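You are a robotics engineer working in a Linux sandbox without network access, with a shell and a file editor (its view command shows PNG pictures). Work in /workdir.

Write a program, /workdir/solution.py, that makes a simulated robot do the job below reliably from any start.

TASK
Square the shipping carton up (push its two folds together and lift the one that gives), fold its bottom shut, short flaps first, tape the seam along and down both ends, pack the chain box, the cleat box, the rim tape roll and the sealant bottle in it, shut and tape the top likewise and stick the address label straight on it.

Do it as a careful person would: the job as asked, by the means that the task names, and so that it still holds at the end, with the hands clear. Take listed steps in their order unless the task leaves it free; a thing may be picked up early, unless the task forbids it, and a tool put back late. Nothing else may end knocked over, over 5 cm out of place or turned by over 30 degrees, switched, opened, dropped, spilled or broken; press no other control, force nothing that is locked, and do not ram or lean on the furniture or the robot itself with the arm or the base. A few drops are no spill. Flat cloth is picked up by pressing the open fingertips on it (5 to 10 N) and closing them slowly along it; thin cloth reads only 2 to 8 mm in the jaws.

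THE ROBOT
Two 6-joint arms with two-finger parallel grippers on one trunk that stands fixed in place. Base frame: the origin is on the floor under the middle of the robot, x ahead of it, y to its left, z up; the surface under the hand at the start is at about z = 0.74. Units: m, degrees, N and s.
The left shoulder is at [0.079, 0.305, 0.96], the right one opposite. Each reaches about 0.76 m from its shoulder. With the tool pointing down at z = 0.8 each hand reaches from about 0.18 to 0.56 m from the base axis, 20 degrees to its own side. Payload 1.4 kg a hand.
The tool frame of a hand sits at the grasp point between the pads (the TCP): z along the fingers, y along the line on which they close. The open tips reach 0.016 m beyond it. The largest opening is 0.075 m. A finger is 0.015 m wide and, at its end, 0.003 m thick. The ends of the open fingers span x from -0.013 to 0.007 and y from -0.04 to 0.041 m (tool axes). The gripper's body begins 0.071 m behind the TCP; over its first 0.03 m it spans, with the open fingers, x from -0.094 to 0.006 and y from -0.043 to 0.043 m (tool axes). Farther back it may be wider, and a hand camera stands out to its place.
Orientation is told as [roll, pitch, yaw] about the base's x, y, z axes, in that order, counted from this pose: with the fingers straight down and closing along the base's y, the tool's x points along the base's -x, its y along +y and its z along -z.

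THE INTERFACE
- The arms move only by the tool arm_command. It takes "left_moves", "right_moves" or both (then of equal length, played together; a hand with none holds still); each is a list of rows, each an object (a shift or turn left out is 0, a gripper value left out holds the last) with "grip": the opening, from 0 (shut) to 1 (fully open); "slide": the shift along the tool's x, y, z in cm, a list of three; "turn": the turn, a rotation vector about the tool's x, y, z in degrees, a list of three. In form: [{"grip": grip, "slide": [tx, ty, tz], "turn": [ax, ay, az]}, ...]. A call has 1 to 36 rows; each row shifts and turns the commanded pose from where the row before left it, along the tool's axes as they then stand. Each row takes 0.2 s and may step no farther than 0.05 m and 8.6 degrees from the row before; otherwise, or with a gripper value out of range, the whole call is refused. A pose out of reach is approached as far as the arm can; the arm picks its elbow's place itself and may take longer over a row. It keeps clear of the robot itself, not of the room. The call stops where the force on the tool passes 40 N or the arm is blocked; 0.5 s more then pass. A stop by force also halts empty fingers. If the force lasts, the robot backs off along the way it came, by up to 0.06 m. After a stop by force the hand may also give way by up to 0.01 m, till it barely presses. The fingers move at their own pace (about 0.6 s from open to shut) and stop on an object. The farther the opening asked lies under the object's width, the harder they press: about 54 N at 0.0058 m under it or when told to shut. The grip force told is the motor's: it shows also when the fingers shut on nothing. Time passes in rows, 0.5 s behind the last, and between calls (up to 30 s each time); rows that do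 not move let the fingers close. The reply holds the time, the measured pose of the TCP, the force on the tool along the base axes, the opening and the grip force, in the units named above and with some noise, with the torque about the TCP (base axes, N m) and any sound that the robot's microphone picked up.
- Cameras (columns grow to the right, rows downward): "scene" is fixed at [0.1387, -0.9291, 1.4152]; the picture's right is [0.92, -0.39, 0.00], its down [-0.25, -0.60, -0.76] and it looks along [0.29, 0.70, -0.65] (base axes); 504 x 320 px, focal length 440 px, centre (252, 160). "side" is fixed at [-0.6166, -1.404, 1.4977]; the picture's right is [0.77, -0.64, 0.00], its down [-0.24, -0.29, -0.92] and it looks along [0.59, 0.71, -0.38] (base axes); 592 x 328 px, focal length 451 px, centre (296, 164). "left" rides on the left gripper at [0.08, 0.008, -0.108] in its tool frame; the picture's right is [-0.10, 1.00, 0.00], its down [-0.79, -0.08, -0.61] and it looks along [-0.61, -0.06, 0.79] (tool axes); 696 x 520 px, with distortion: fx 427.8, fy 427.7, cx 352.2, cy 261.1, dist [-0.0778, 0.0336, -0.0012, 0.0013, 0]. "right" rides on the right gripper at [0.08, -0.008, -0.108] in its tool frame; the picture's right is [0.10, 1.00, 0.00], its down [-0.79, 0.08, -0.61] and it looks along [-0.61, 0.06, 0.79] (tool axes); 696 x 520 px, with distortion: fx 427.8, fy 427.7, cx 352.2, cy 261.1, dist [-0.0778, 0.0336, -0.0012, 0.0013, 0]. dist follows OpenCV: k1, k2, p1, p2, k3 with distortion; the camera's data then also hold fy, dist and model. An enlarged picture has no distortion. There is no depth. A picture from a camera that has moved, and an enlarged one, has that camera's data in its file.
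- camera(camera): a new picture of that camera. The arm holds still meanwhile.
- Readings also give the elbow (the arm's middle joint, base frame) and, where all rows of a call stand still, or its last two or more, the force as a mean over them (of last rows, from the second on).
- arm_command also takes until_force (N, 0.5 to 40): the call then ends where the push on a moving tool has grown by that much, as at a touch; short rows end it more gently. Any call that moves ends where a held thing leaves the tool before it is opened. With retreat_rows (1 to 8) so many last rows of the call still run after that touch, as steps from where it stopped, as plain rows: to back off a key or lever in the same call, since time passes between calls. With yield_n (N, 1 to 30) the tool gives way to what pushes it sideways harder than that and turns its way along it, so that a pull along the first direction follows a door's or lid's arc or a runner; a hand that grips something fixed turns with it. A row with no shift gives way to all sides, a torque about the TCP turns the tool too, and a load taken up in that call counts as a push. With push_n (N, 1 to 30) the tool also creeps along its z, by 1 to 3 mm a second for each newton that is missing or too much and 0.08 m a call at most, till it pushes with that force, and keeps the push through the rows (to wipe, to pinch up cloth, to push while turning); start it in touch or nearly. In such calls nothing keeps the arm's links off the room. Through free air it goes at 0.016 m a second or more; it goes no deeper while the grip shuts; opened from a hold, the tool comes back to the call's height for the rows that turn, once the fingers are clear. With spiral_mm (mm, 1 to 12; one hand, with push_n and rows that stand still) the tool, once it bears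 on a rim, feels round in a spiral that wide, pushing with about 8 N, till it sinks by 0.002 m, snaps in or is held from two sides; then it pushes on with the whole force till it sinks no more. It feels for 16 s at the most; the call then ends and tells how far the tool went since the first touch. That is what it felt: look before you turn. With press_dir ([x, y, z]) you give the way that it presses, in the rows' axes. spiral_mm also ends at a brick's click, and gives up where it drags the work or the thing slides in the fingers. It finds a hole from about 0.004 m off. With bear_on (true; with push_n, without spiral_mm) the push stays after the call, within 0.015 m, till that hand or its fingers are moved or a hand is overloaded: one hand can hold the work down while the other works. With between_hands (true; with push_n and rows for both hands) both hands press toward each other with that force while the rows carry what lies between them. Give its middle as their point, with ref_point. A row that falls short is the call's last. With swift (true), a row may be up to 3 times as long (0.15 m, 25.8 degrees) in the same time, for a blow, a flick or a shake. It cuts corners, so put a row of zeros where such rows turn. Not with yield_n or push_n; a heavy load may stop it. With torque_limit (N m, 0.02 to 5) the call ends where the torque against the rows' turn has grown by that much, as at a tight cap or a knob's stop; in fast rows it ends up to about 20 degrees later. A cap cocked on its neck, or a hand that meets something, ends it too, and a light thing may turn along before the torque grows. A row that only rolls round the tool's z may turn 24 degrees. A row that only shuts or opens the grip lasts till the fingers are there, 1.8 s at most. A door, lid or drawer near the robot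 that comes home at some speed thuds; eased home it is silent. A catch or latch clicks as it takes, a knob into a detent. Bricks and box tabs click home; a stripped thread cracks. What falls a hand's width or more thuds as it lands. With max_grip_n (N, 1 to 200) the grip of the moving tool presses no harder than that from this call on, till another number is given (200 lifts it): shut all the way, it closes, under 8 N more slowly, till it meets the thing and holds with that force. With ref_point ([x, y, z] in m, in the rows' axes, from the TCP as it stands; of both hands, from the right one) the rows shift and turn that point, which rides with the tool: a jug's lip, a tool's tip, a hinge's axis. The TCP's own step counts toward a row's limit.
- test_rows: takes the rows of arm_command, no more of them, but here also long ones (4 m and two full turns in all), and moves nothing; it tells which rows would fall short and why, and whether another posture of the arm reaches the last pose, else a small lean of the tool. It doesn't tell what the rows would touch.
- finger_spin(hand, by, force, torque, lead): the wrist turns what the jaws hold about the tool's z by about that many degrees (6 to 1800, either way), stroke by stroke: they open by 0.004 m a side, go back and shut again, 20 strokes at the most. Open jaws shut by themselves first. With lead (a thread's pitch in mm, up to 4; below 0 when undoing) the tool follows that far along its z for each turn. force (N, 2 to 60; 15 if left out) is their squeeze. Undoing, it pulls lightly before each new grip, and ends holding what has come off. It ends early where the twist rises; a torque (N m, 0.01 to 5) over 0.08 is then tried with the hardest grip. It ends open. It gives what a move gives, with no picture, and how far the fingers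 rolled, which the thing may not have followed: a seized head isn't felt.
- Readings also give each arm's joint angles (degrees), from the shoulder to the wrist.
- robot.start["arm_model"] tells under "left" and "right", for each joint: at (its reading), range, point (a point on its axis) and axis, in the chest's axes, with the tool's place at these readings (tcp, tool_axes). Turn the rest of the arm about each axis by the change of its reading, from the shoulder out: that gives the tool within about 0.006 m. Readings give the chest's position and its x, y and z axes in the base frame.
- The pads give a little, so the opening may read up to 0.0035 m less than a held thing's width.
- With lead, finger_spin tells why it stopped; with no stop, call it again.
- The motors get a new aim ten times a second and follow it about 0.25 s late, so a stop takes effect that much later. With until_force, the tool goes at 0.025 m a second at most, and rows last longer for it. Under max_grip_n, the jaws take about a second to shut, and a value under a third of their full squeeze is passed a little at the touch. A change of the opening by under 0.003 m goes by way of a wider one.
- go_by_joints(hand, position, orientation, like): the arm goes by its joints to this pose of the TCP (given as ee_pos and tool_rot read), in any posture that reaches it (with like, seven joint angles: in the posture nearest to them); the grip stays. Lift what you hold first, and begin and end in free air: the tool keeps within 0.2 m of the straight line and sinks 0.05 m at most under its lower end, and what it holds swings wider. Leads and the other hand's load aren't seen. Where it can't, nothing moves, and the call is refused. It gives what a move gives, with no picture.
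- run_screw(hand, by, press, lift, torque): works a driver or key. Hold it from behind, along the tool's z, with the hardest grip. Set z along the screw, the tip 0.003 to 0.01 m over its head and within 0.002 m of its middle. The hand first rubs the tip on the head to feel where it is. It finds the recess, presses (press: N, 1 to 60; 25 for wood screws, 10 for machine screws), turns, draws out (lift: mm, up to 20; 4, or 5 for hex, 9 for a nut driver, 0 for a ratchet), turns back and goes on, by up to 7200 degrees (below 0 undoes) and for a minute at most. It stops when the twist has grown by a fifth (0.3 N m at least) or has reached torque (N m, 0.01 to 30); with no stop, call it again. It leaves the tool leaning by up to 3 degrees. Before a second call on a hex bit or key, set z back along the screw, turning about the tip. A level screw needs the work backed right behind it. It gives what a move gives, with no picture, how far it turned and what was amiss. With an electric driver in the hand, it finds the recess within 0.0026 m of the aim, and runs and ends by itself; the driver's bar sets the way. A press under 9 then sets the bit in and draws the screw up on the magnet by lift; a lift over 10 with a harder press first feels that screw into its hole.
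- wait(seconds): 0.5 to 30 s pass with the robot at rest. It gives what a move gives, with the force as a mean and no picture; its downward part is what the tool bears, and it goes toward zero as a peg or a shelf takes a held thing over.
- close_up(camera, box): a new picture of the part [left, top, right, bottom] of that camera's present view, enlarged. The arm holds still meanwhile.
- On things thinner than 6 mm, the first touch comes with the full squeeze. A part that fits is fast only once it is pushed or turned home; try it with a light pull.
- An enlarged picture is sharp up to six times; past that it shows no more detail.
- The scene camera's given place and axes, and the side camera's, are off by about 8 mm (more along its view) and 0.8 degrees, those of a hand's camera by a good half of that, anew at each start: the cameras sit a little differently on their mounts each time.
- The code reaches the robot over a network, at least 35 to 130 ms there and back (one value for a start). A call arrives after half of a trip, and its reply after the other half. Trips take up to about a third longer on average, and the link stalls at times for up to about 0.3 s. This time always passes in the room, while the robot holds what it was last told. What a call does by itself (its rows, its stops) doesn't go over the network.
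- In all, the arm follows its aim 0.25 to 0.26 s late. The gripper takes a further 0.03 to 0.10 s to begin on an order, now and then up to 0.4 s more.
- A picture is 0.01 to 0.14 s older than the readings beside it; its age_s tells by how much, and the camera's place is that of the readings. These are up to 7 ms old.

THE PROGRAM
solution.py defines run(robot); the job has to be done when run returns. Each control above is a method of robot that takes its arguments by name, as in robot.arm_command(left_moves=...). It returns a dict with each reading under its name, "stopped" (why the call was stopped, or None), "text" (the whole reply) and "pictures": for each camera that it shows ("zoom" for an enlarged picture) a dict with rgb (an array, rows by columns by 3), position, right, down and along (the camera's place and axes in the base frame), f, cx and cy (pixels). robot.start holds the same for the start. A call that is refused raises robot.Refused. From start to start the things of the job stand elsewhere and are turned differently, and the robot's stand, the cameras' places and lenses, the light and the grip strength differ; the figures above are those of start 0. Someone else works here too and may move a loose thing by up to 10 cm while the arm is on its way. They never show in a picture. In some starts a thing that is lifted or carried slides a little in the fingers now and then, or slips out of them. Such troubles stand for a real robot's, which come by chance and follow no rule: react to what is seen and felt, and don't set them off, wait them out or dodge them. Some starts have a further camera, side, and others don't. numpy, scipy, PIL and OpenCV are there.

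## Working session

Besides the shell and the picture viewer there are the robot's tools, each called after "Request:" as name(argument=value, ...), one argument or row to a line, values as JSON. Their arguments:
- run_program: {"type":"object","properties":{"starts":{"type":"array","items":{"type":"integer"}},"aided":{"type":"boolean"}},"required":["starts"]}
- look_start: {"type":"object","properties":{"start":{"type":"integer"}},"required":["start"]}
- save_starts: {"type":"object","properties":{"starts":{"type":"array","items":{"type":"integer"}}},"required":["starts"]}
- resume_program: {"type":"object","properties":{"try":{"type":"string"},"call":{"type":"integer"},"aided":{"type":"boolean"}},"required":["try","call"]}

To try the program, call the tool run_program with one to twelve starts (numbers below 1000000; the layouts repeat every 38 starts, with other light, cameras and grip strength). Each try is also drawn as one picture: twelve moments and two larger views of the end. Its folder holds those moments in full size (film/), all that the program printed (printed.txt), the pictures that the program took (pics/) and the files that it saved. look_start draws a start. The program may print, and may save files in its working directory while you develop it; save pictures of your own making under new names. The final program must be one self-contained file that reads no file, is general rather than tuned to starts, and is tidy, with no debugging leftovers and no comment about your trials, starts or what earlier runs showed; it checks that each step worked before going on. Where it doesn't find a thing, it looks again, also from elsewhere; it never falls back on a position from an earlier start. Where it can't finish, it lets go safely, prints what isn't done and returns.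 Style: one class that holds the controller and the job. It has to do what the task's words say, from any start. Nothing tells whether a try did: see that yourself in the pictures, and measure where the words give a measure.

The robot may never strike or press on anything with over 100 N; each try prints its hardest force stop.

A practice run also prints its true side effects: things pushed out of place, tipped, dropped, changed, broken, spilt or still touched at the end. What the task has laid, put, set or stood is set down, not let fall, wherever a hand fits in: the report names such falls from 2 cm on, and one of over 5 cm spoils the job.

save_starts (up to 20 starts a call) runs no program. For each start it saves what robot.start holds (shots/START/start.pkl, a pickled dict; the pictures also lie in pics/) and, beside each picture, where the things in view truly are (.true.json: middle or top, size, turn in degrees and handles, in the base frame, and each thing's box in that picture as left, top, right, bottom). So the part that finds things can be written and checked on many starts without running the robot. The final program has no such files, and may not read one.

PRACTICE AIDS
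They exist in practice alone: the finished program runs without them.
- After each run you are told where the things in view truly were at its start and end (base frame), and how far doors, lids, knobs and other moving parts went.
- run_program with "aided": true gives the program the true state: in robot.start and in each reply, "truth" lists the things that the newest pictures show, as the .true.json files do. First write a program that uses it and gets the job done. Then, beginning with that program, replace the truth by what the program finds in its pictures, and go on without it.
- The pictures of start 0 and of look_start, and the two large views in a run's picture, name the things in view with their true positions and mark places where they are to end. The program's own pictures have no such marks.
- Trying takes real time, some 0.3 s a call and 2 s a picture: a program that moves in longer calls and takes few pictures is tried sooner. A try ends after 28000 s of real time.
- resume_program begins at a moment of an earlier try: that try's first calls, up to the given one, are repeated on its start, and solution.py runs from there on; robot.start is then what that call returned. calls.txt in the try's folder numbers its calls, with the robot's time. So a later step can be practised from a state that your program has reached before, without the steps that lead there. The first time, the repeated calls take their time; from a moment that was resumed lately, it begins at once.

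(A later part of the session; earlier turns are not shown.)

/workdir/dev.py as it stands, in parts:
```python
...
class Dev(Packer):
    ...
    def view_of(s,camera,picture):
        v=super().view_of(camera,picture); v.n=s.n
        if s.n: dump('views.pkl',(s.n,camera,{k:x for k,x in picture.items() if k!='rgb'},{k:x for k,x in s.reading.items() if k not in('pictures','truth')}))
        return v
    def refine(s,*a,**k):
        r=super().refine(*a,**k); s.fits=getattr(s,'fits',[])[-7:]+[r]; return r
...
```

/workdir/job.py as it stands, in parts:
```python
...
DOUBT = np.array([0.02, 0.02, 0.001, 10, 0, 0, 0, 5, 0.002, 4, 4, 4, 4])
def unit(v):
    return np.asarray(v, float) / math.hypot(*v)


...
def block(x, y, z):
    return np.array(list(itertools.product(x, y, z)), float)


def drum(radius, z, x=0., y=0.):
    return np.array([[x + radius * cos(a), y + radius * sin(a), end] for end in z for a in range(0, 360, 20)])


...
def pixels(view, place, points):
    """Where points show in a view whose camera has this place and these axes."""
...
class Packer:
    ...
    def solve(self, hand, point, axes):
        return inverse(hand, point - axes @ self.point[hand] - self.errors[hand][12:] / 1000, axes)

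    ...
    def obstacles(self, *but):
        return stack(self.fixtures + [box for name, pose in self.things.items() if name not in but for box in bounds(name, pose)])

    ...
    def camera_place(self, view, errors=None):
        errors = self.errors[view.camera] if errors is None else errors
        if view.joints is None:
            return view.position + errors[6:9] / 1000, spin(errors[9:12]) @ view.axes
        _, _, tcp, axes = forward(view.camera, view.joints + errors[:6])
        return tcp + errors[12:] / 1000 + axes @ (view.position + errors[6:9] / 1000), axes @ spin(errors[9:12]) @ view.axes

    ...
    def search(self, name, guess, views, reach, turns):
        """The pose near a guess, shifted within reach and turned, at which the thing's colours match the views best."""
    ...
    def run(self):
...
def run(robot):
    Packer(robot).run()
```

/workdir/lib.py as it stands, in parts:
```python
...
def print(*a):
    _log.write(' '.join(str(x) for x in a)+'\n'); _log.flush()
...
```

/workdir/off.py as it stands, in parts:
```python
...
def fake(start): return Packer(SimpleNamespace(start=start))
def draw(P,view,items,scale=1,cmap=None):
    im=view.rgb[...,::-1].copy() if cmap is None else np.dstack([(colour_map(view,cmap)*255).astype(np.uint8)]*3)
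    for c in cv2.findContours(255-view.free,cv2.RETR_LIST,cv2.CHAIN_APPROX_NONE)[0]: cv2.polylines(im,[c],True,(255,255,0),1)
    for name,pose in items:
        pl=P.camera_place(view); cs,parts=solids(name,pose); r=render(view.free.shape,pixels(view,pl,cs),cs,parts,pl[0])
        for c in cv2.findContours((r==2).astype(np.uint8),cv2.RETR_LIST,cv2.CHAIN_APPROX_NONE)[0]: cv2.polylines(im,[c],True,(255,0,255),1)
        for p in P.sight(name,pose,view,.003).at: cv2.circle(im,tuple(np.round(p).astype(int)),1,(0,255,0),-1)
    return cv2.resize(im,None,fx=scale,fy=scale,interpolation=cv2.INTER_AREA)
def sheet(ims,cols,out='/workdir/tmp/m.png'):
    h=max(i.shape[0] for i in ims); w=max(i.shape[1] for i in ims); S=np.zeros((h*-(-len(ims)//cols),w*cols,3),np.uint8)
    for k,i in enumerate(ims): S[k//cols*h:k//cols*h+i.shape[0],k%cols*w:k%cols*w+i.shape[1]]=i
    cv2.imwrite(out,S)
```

View /workdir/runs/064_start9/film.png

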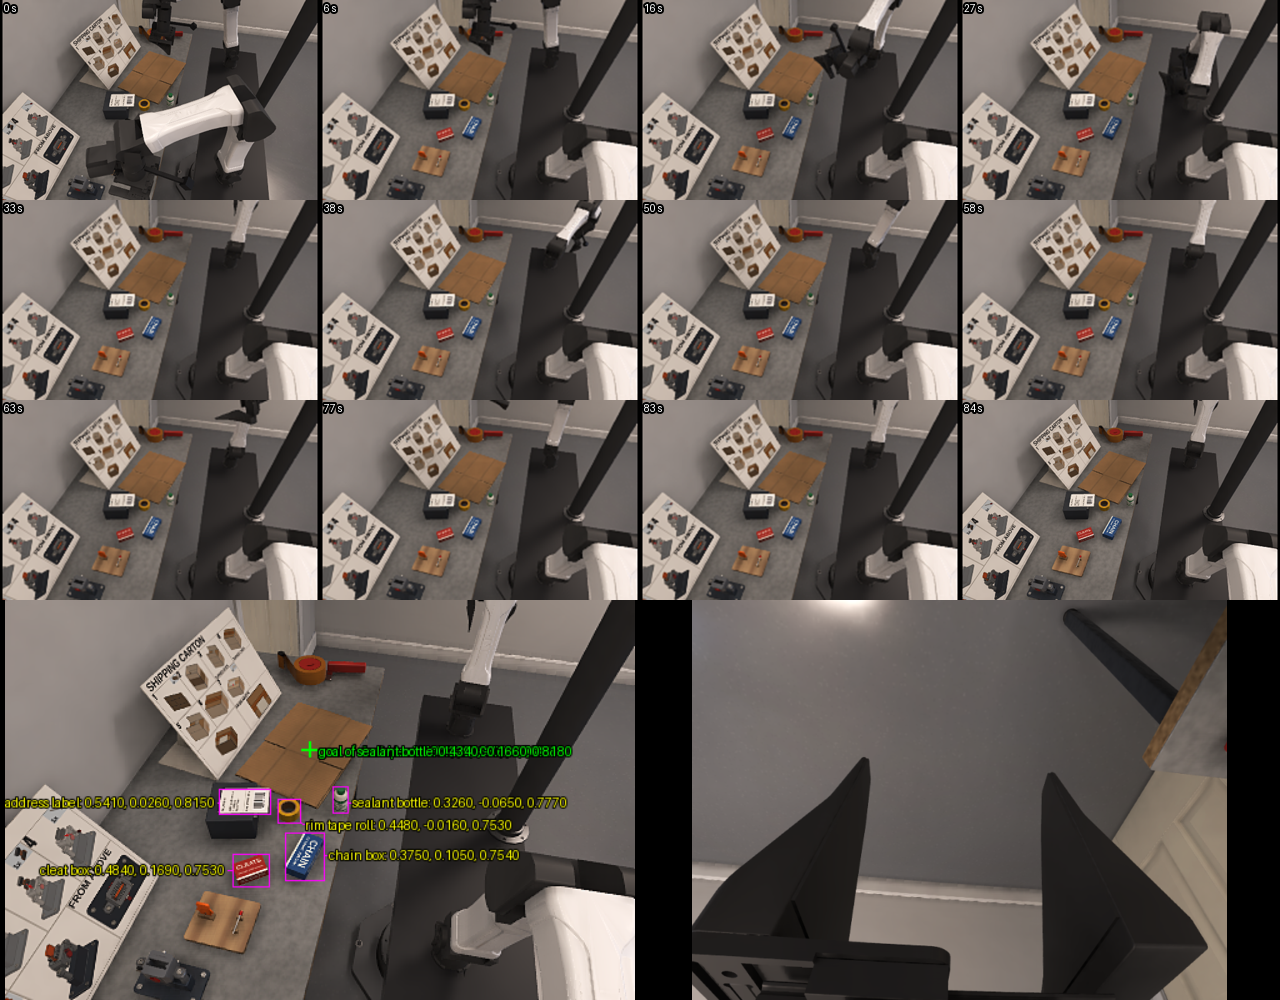

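```bash
cd /workdir && cat off.py; cat > tmp/body.py <<'E'
from off import *
ims=[]
for st in (9,37,0,12):
    P=fake(st); P=P if not isinstance(P,tuple) else P[0]
    for cam in ('scene','side'):
        if cam not in P.robot.start['pictures']: continue
        v=P.view_of(cam,P.robot.start['pictures'][cam]); im=cv2.resize(v.rgb,None,fx=1.3,fy=1.3); im=np.clip(im*1.5,0,255).astype(np.uint8)
        for pts in (block((-0.08,0.12),(-0.38,0.38),(0.89,)), drum(0.025,(0.9,1.6)), drum(0.05,(0.3,0.87))):
            s=pixels(v,P.camera_place(v),pts)*1.3
            cv2.polylines(im,[cv2.convexHull(s.astype(np.int32))],True,(255,0,0),1)
        ims.append(im)
print(len(ims))
h=max(i.shape[0] for i in ims); w=max(i.shape[1] for i in ims)
out=np.zeros((h*((len(ims)+1)//2),w*2,3),np.uint8)
for k,i in enumerate(ims): out[k//2*h:k//2*h+i.shape[0],k%2*w:k%2*w+i.shape[1]]=i
cv2.imwrite('tmp/m.png',out[...,::-1])
E
./py tmp/body.py
```

```text
"""offline helpers"""
import sys,pickle,time,json,glob; sys.path.insert(0,'/workdir'); sys.path.insert(0,'/workdir/tmp')
from job import *
from lay import things
np.set_printoptions(precision=4,suppress=True,linewidth=200)
def fake(start): return Packer(SimpleNamespace(start=start))
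def draw(P,view,items,scale=1,cmap=None):
    im=view.rgb[...,::-1].copy() if cmap is None else np.dstack([(colour_map(view,cmap)*255).astype(np.uint8)]*3)
    for c in cv2.findContours(255-view.free,cv2.RETR_LIST,cv2.CHAIN_APPROX_NONE)[0]: cv2.polylines(im,[c],True,(255,255,0),1)
    for name,pose in items:
        pl=P.camera_place(view); cs,parts=solids(name,pose); r=render(view.free.shape,pixels(view,pl,cs),cs,parts,pl[0])
        for c in cv2.findContours((r==2).astype(np.uint8),cv2.RETR_LIST,cv2.CHAIN_APPROX_NONE)[0]: cv2.polylines(im,[c],True,(255,0,255),1)
        for p in P.sight(name,pose,view,.003).at: cv2.circle(im,tuple(np.round(p).astype(int)),1,(0,255,0),-1)
    return cv2.resize(im,None,fx=scale,fy=scale,interpolation=cv2.INTER_AREA)
def sheet(ims,cols,out='/workdir/tmp/m.png'):
    h=max(i.shape[0] for i in ims); w=max(i.shape[1] for i in ims); S=np.zeros((h*-(-len(ims)//cols),w*cols,3),np.uint8)
    for k,i in enumerate(ims): S[k//cols*h:k//cols*h+i.shape[0],k%cols*w:k%cols*w+i.shape[1]]=i
    cv2.imwrite(out,S)Traceback (most recent call last):
  File "/workdir/tmp/body.py", line 4, in <module>
    P=fake(st); P=P if not isinstance(P,tuple) else P[0]
  File "/workdir/off.py", line 6, in fake
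    def fake(start): return Packer(SimpleNamespace(start=start))
                            ~~~~~~^^^^^^^^^^^^^^^^^^^^^^^^^^^^^^
  File "/workdir/job.py", line 355, in __init__
    self.errors = {camera: np.zeros(15) for camera in robot.start['pictures']}
                                                      ~~~~~~~~~~~^^^^^^^^^^^^
TypeError: 'int' object is not subscriptable
```

View /workdir/tmp/m.png

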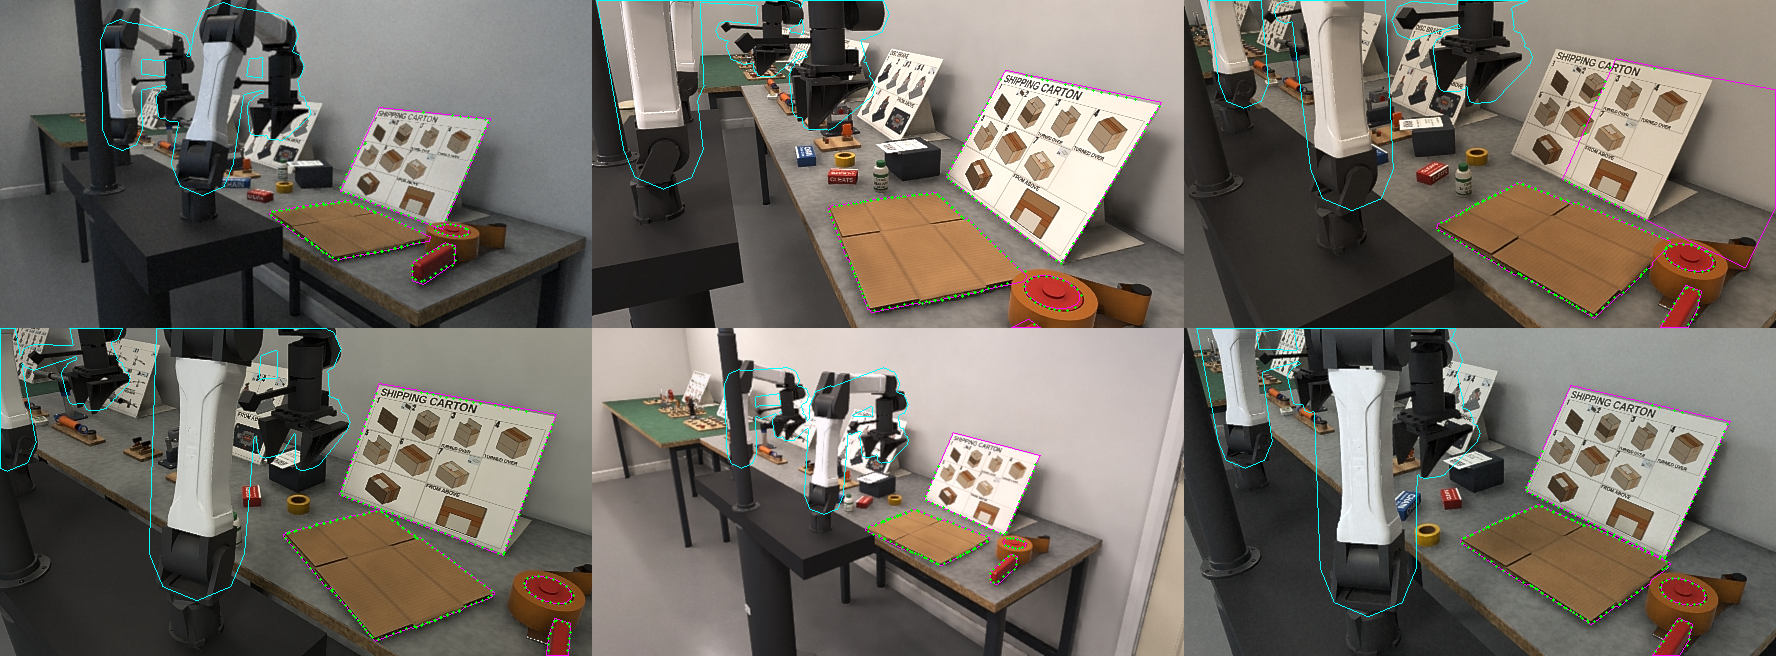

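```bash
cd /workdir && cat > tmp/body.py <<'E'
from off import *
ims=[]
for st in (9,37,0,12,23,17):
    S=pickle.load(open(f'shots/{st}/start.pkl','rb')); P=fake(S)
    for cam in ('scene','side'):
        if cam not in S['pictures']: continue
        v=P.view_of(cam,S['pictures'][cam]); im=np.clip(v.rgb*1.5,0,255).astype(np.uint8)
        for pts in (block((-0.08,0.12),(-0.41,0.41),(0.89,)),block((-0.08,0.12),(-0.41,0.41),(0.85,)), drum(0.025,(0.9,1.6)), drum(0.06,(0.3,0.85))):
            s=pixels(v,P.camera_place(v),pts)
            cv2.polylines(im,[cv2.convexHull(s.astype(np.int32))],True,(255,0,0),1)
        ims.append(im[...,::-1])
sheet(ims[:9],3)
E
./py tmp/body.py
```

```text
(no output)
```

View /workdir/tmp/m.png

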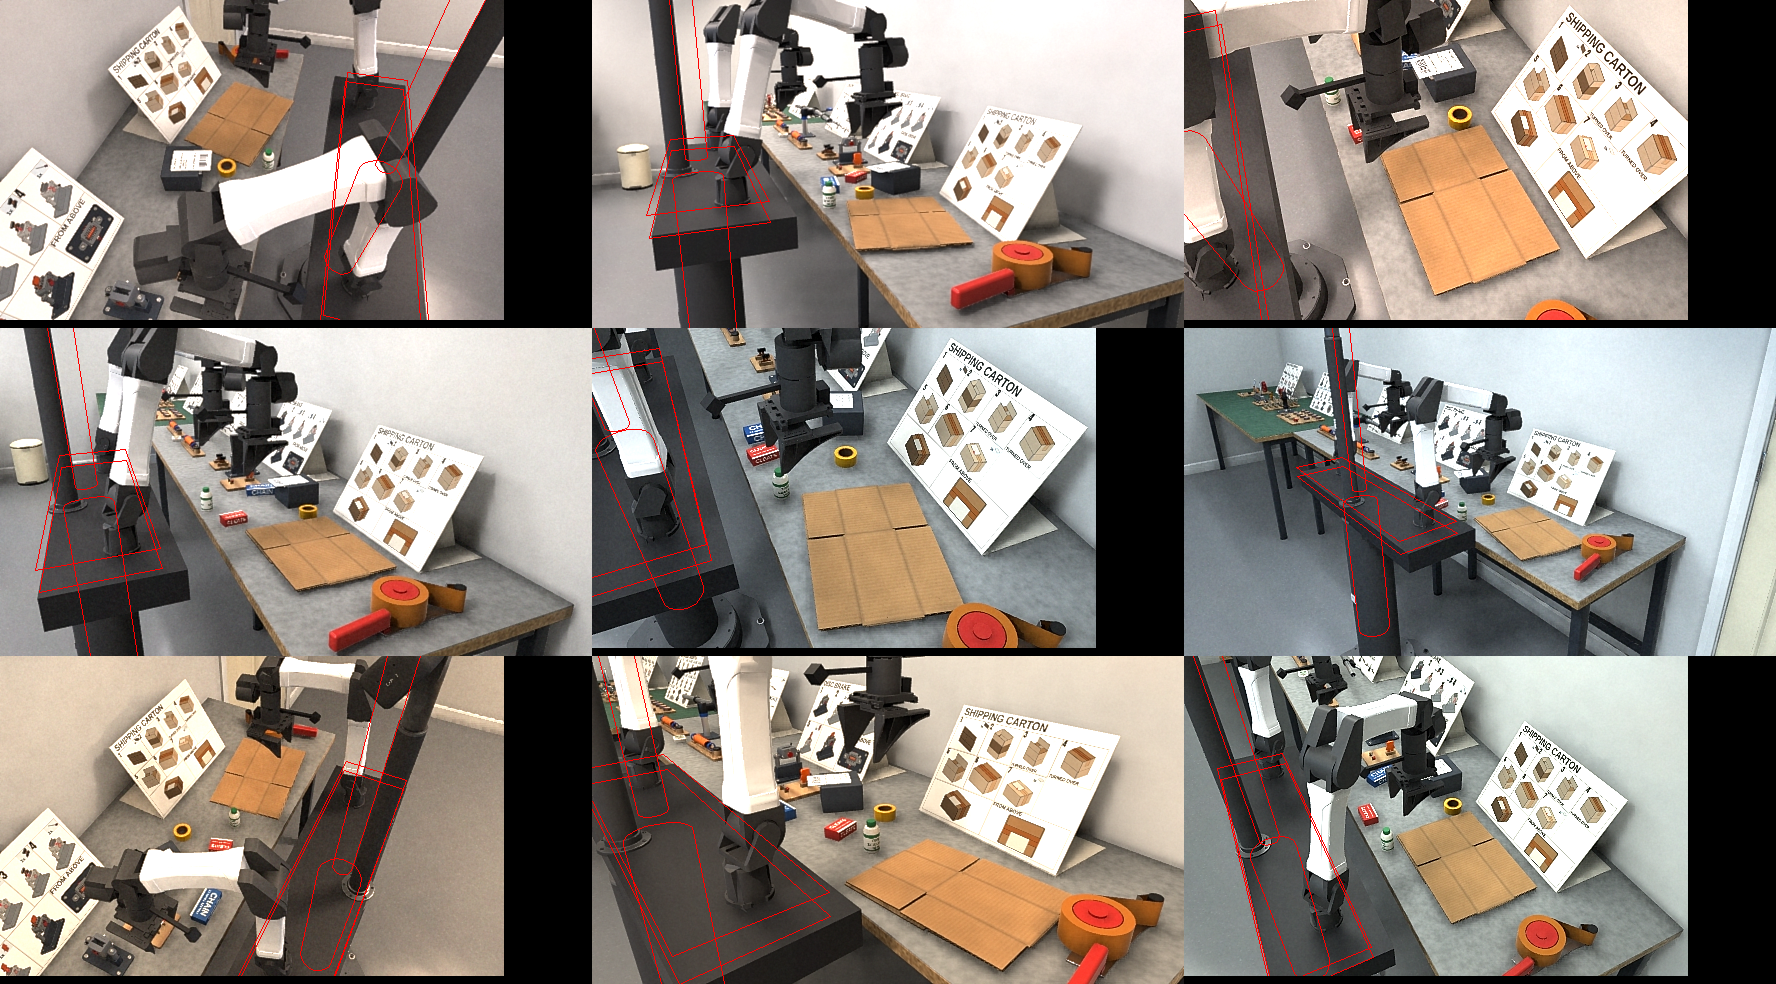

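```bash
cd /workdir && cat > tmp/body2.py <<'E'
from off import *
def tri(obs):
    A=np.zeros((3,3));b=np.zeros(3)
    for st,cam,u,v in obs:
        p=pickle.load(open(f'shots/{st}/start.pkl','rb'))['pictures'][cam]
        d=unit(np.array(p['along'])+np.array(p['right'])*(u-p['cx'])/p['f']+np.array(p['down'])*(v-p['cy'])/p['f']); M=np.eye(3)-np.outer(d,d); A+=M;b+=M@p['position']
    return np.linalg.solve(A,b)
print(tri([(9,'side',60,236),(37,'side',38,271),(0,'side',226,231)]))
print(tri([(9,'side',205,219),(37,'side',189,238),(0,'side',291,207),(12,'side',270,253),(0,'scene',147,234)]))
print(tri([(9,'side',204,248),(37,'side',189,270),(0,'side',290,225),(12,'side',269,292)]))
print('mast',tri([(9,'side',89,172),(37,'side',68,178),(0,'side',168,173),(12,'side',33,186),(12,'scene',358,232),(23,'scene',68,190)]))
E
./py tmp/body2.py; grep -o "row [0-9]*: the arm would.*" runs/064_start*/log.txt | head; cat runs/064_start9/printed.txt | head
```

```text
[-0.0762 -0.4557  0.864 ]
[ 0.1613 -0.435   0.8551]
[ 0.1555 -0.439   0.7951]
mast [-0.0467  0.0159  0.8604]
runs/064_start12/log.txt:row 6: the arm would meet
runs/064_start12/log.txt:row 14: the arm would m
runs/064_start37/log.txt:row 14: the arm would me
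runs/064_start37/log.txt:row 2: the arm would mee
runs/064_start9/log.txt:row 11: the arm would m // the right forearm leant on something up to 10 N
```

```bash
cd /workdir && for r in 021 024 031 042 048 055; do echo "## $r"; grep -h -o -i -E "(lW|left wall)[=: ]+[0-9.-]+" runs/${r}_start37/log.txt | uniq | tr '\n' ' ' | cut -c1-300; echo; done; cat runs/064_start29/calls.txt | sed -n 90,100p; ls runs/064_start29
```

```text
## 021
lW=101.6 lW=101.0 lW=111.7 lW=121.3 lW=135.0 lW=128.1 lW=111.1 lW=95.2 lW=84.8 

## 024
lW=84.8 lW=83.7 lW=83.1 lW=83.0 lW=82.9 lW=85.3 lW=87.8 lW=85.8 

## 031
lW=83 lW=88 

## 042
lW=87 lW=88 lW=87 lW=88 lW=87 

## 048

## 055

90 192.6 s arm_command
91 194.6 s arm_command
92 195.8 s arm_command
93 198.9 s arm_command
94 206.8 s arm_command
95 208.6 s arm_command
96 216.4 s arm_command
97 218.4 s arm_command
98 219.5 s arm_command
99 227.6 s arm_command
100 230.7 s arm_command
bare.png
calls.txt
film
film.png
finds.pkl
log.txt
pics
printed.txt
solution.py
state0.pkl
state1.pkl
state2.pkl
state3.pkl
state4.pkl
views.pkl
```

```bash
cd /workdir && cat >> off.py <<'E'
def loads(path):
    out=[]
    with open(path,'rb') as f:
        while True:
            try: out.append(pickle.load(f))
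            except EOFError: return out
class Rec:
    """a run's finds and views, offline"""
    def __init__(s,run):
        s.d=f'/workdir/runs/{run}'; s.finds=loads(s.d+'/finds.pkl'); s.metas=loads(s.d+'/views.pkl'); st=int(run.split('start')[1])
        try: s.start=pickle.load(open(s.d+'/start.pkl','rb'))
        except FileNotFoundError: s.start=pickle.load(open(f'/workdir/shots/{st}/start.pkl','rb'))
        s.P=fake(s.start)
    def view(s,n,cam):
        P=s.P
        if n==0: P.reading=s.start; return P.view_of(cam,s.start['pictures'][cam])
        _,_,meta,reading=[m for m in s.metas if m[0]==n and m[1]==cam][0]; P.reading=reading
        f=glob.glob(f'{s.d}/pics/{n:03d}_*.png')[0]
        return P.view_of(cam,dict(meta,rgb=cv2.imread(f)[...,::-1].copy()))
    def pick(s,name=None,n=None,k=0):
        f=[f for f in s.finds if name in(None,f['name']) and n in(None,f['n'])][k]; P=s.P
        P.errors=dict(f['errors']); P.mount=dict(f['mount']); P.things={k:v.copy() for k,v in f['things'].items()}; P.fixtures=f['fixtures']
        f['v']=[s.view(*v) for v in f['views']]
        for v in f['v']: v.boxes=P.obstacles(f['name'])
        return f
E
cat > tmp/a.py <<'E'
from off import *
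R=Rec('064_start29'); f=R.pick('card'); P=R.P
print(f['guesses'], [k for k in f['truth']])
for g in f['guesses']:
    s=P.search('card',g,f['v'],0.1,[0]); print(g,s,P.refine('card',s,DOUBT[:6],f['v']))
p=P.refine('card',s,DOUBT[:6],f['v'])[0]
sheet([draw(P,v,[('card',p)],0.45) for v in f['v']],6)
E
ls runs/064_start29/pics | head -5; ./py tmp/a.py
```

```text
000_left.json
000_left.png
000_right.json
000_right.png
000_scene.jsonTraceback (most recent call last):
  File "/workdir/tmp/a.py", line 2, in <module>
    R=Rec('064_start29'); f=R.pick('card'); P=R.P
                            ~~~~~~^^^^^^^^
  File "/workdir/off.py", line 41, in pick
    f['v']=[s.view(*v) for v in f['views']]
            ~~~~~~^^^^
  File "/workdir/off.py", line 36, in view
    f=glob.glob(f'{s.d}/pics/{n:03d}_*.png')[0]
      ~~~~~~~~~~~~~~~~~~~~~~~~~~~~~~~~~~~~~~^^^
IndexError: list index out of range
```

View /workdir/tmp/m.png

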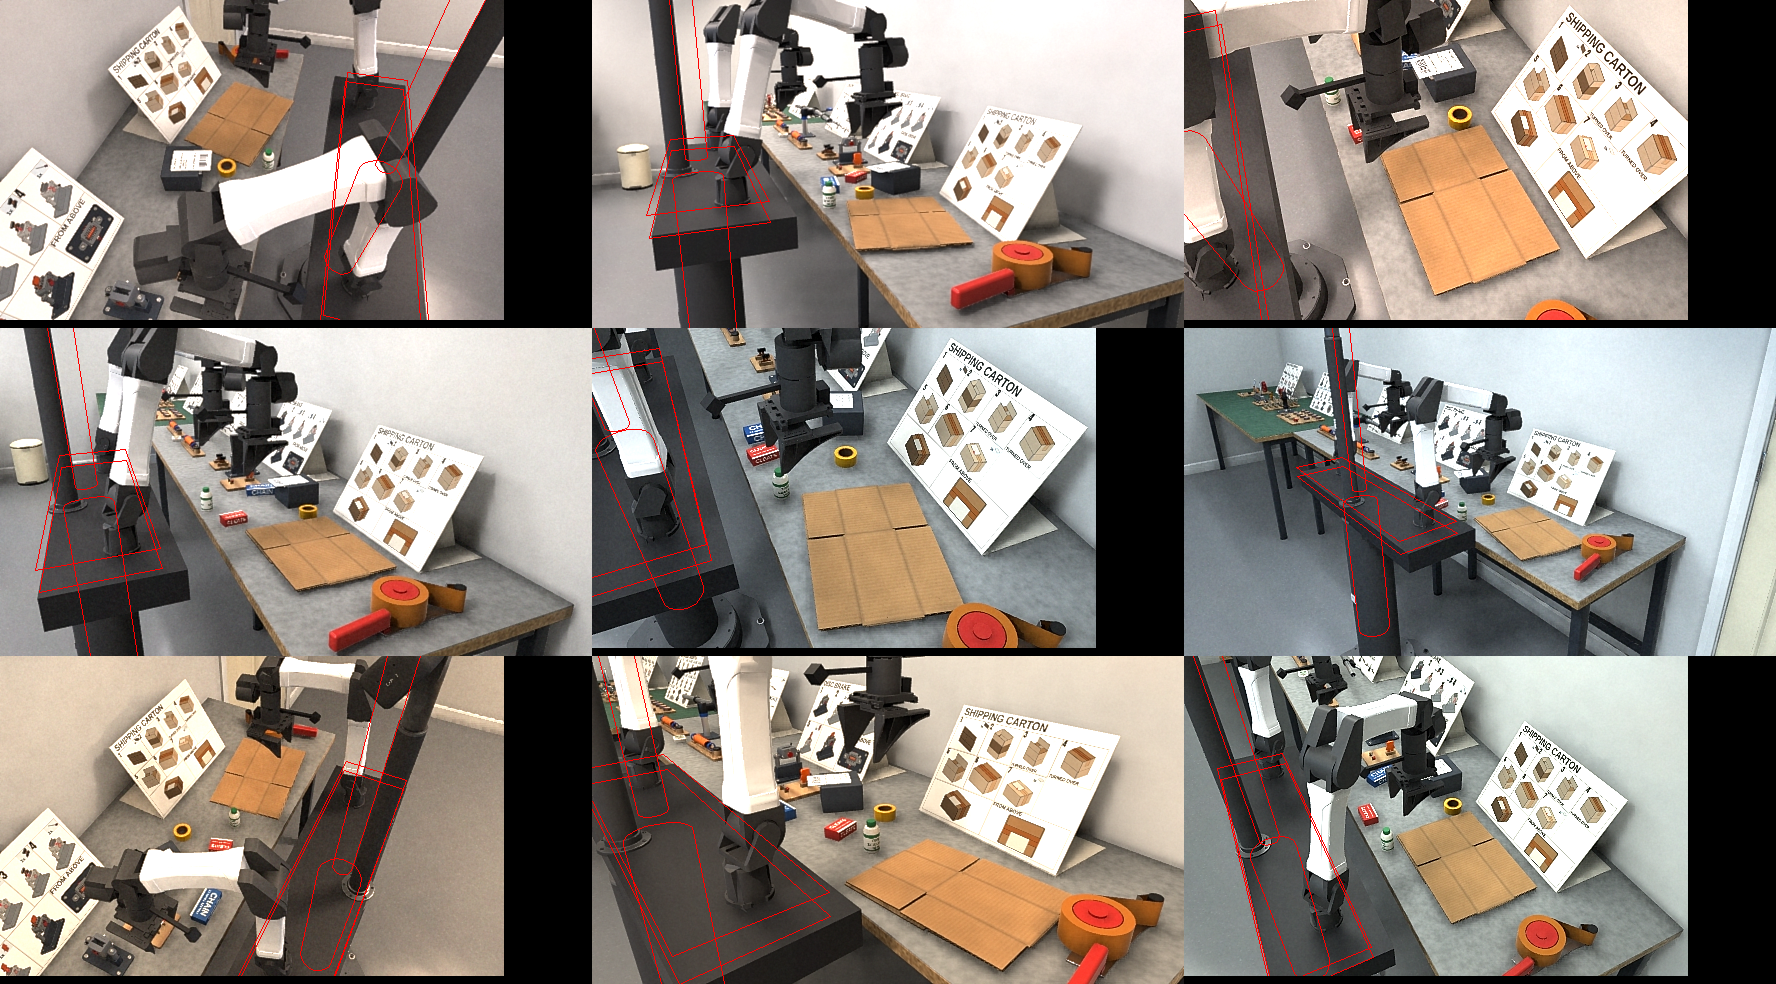

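```bash
cd /workdir && ls runs/064_start29/pics | grep png | tr '\n' ' '; cat > tmp/a0.py <<'E'
from off import *
R=Rec('064_start29'); print([(m[0],m[1]) for m in R.metas])
E
./py tmp/a0.py
```

```text
000_left.png 000_right.png 000_scene.png 000_side.png 006_right.png 009_right.png 011_right.png 014_right.png 017_right.png 020_right.png 023_zoom.png 024_zoom.png 025_zoom.png 026_zoom.png 030_left.png 033_left.png 035_left.png 038_left.png 040_left.png 044_left.png 047_left.png 051_left.png 052_zoom.png 053_zoom.png 056_left.png 057_zoom.png 058_zoom.png 061_left.png 080_left.png 081_zoom.png 082_zoom.png 085_left.png 087_right.png 088_zoom.png 089_zoom.png 093_left.png 094_right.png 095_zoom.png 096_zoom.png 124_left.png 126_right.png 127_zoom.png 128_zoom.png 133_left.png 134_right.png 135_zoom.png 136_zoom.png [(4, 'right'), (6, 'right'), (8, 'right'), (10, 'right'), (13, 'right'), (15, 'right'), (17, 'scene'), (18, 'side'), (19, 'scene'), (20, 'side'), (23, 'left'), (25, 'left'), (27, 'left'), (29, 'left'), (31, 'left'), (34, 'left'), (37, 'left'), (40, 'left'), (41, 'scene'), (42, 'side'), (44, 'left'), (45, 'scene'), (46, 'side'), (48, 'left'), (64, 'left'), (65, 'scene'), (66, 'side'), (68, 'left'), (70, 'right'), (71, 'scene'), (72, 'side'), (75, 'left'), (76, 'right'), (77, 'scene'), (78, 'side'), (101, 'left'), (103, 'right'), (104, 'scene'), (105, 'side'), (109, 'left'), (110, 'right'), (111, 'scene'), (112, 'side')]
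```

```bash
cd /workdir && python3 - <<'E'
s=open('off.py').read()
s=s.replace("""        _,_,meta,reading=[m for m in s.metas if m[0]==n and m[1]==cam][0]; P.reading=reading
        f=glob.glob(f'{s.d}/pics/{n:03d}_*.png')[0]
""","""        k=[k for k,m in enumerate(s.metas) if m[0]==n and m[1]==cam][0]; _,_,meta,P.reading=s.metas[k]
        f=sorted(glob.glob(f'{s.d}/pics/*.png'),key=lambda f:int(f.split('/')[-1].split('_')[0]))[k-len(s.metas)]
""")
open('off.py','w').write(s)
E
./py tmp/a.py
```

```text
[array([  0.7249,  -0.3313,   0.74  ,   0.    , -60.    ,   0.    ]), array([  0.7249,  -0.2313,   0.74  ,   0.    , -60.    ,   0.    ]), array([  0.7249,  -0.1313,   0.74  ,   0.    , -60.    ,   0.    ])] ['shipping carton', 'chain box', 'inside', 'cleat box', 'rim tape roll', 'sealant bottle', 'address label', 'left bottom flap', 'front bottom flap', 'left wall', 'pad pin', 'back bottom flap', 'left top flap', 'pin board', 'front top flap', 'transport wedge', 'right bottom flap', 'back wall', 'back top flap', 'red tape gun', 'label feeder', 'pad board']
[  0.7249  -0.3313   0.74     0.     -60.       0.    ] [  0.6358  -0.2867   0.74     0.     -60.       0.    ] (array([  0.6379,  -0.2857,   0.7401,  -0.9176, -60.    ,   0.    ]), array([0.0015, 0.0009, 0.0006, 0.416 , 0.    , 0.    ]), np.float64(0.1178082191780822))
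[  0.7249  -0.2313   0.74     0.     -60.       0.    ] [  0.6803  -0.2461   0.74     0.     -60.       0.    ] (array([  0.6868,  -0.2383,   0.739 ,  -1.3009, -60.    ,   0.    ]), array([0.0016, 0.0007, 0.0007, 0.4578, 0.    , 0.    ]), np.float64(0.19519519519519518))
[  0.7249  -0.1313   0.74     0.     -60.       0.    ] [  0.71    -0.2203   0.74     0.     -60.       0.    ] (array([  0.7225,  -0.2238,   0.7391,   1.4798, -60.    ,   0.    ]), array([0.0016, 0.0196, 0.0005, 0.6839, 0.    , 0.    ]), np.float64(0.6122448979591837))
```

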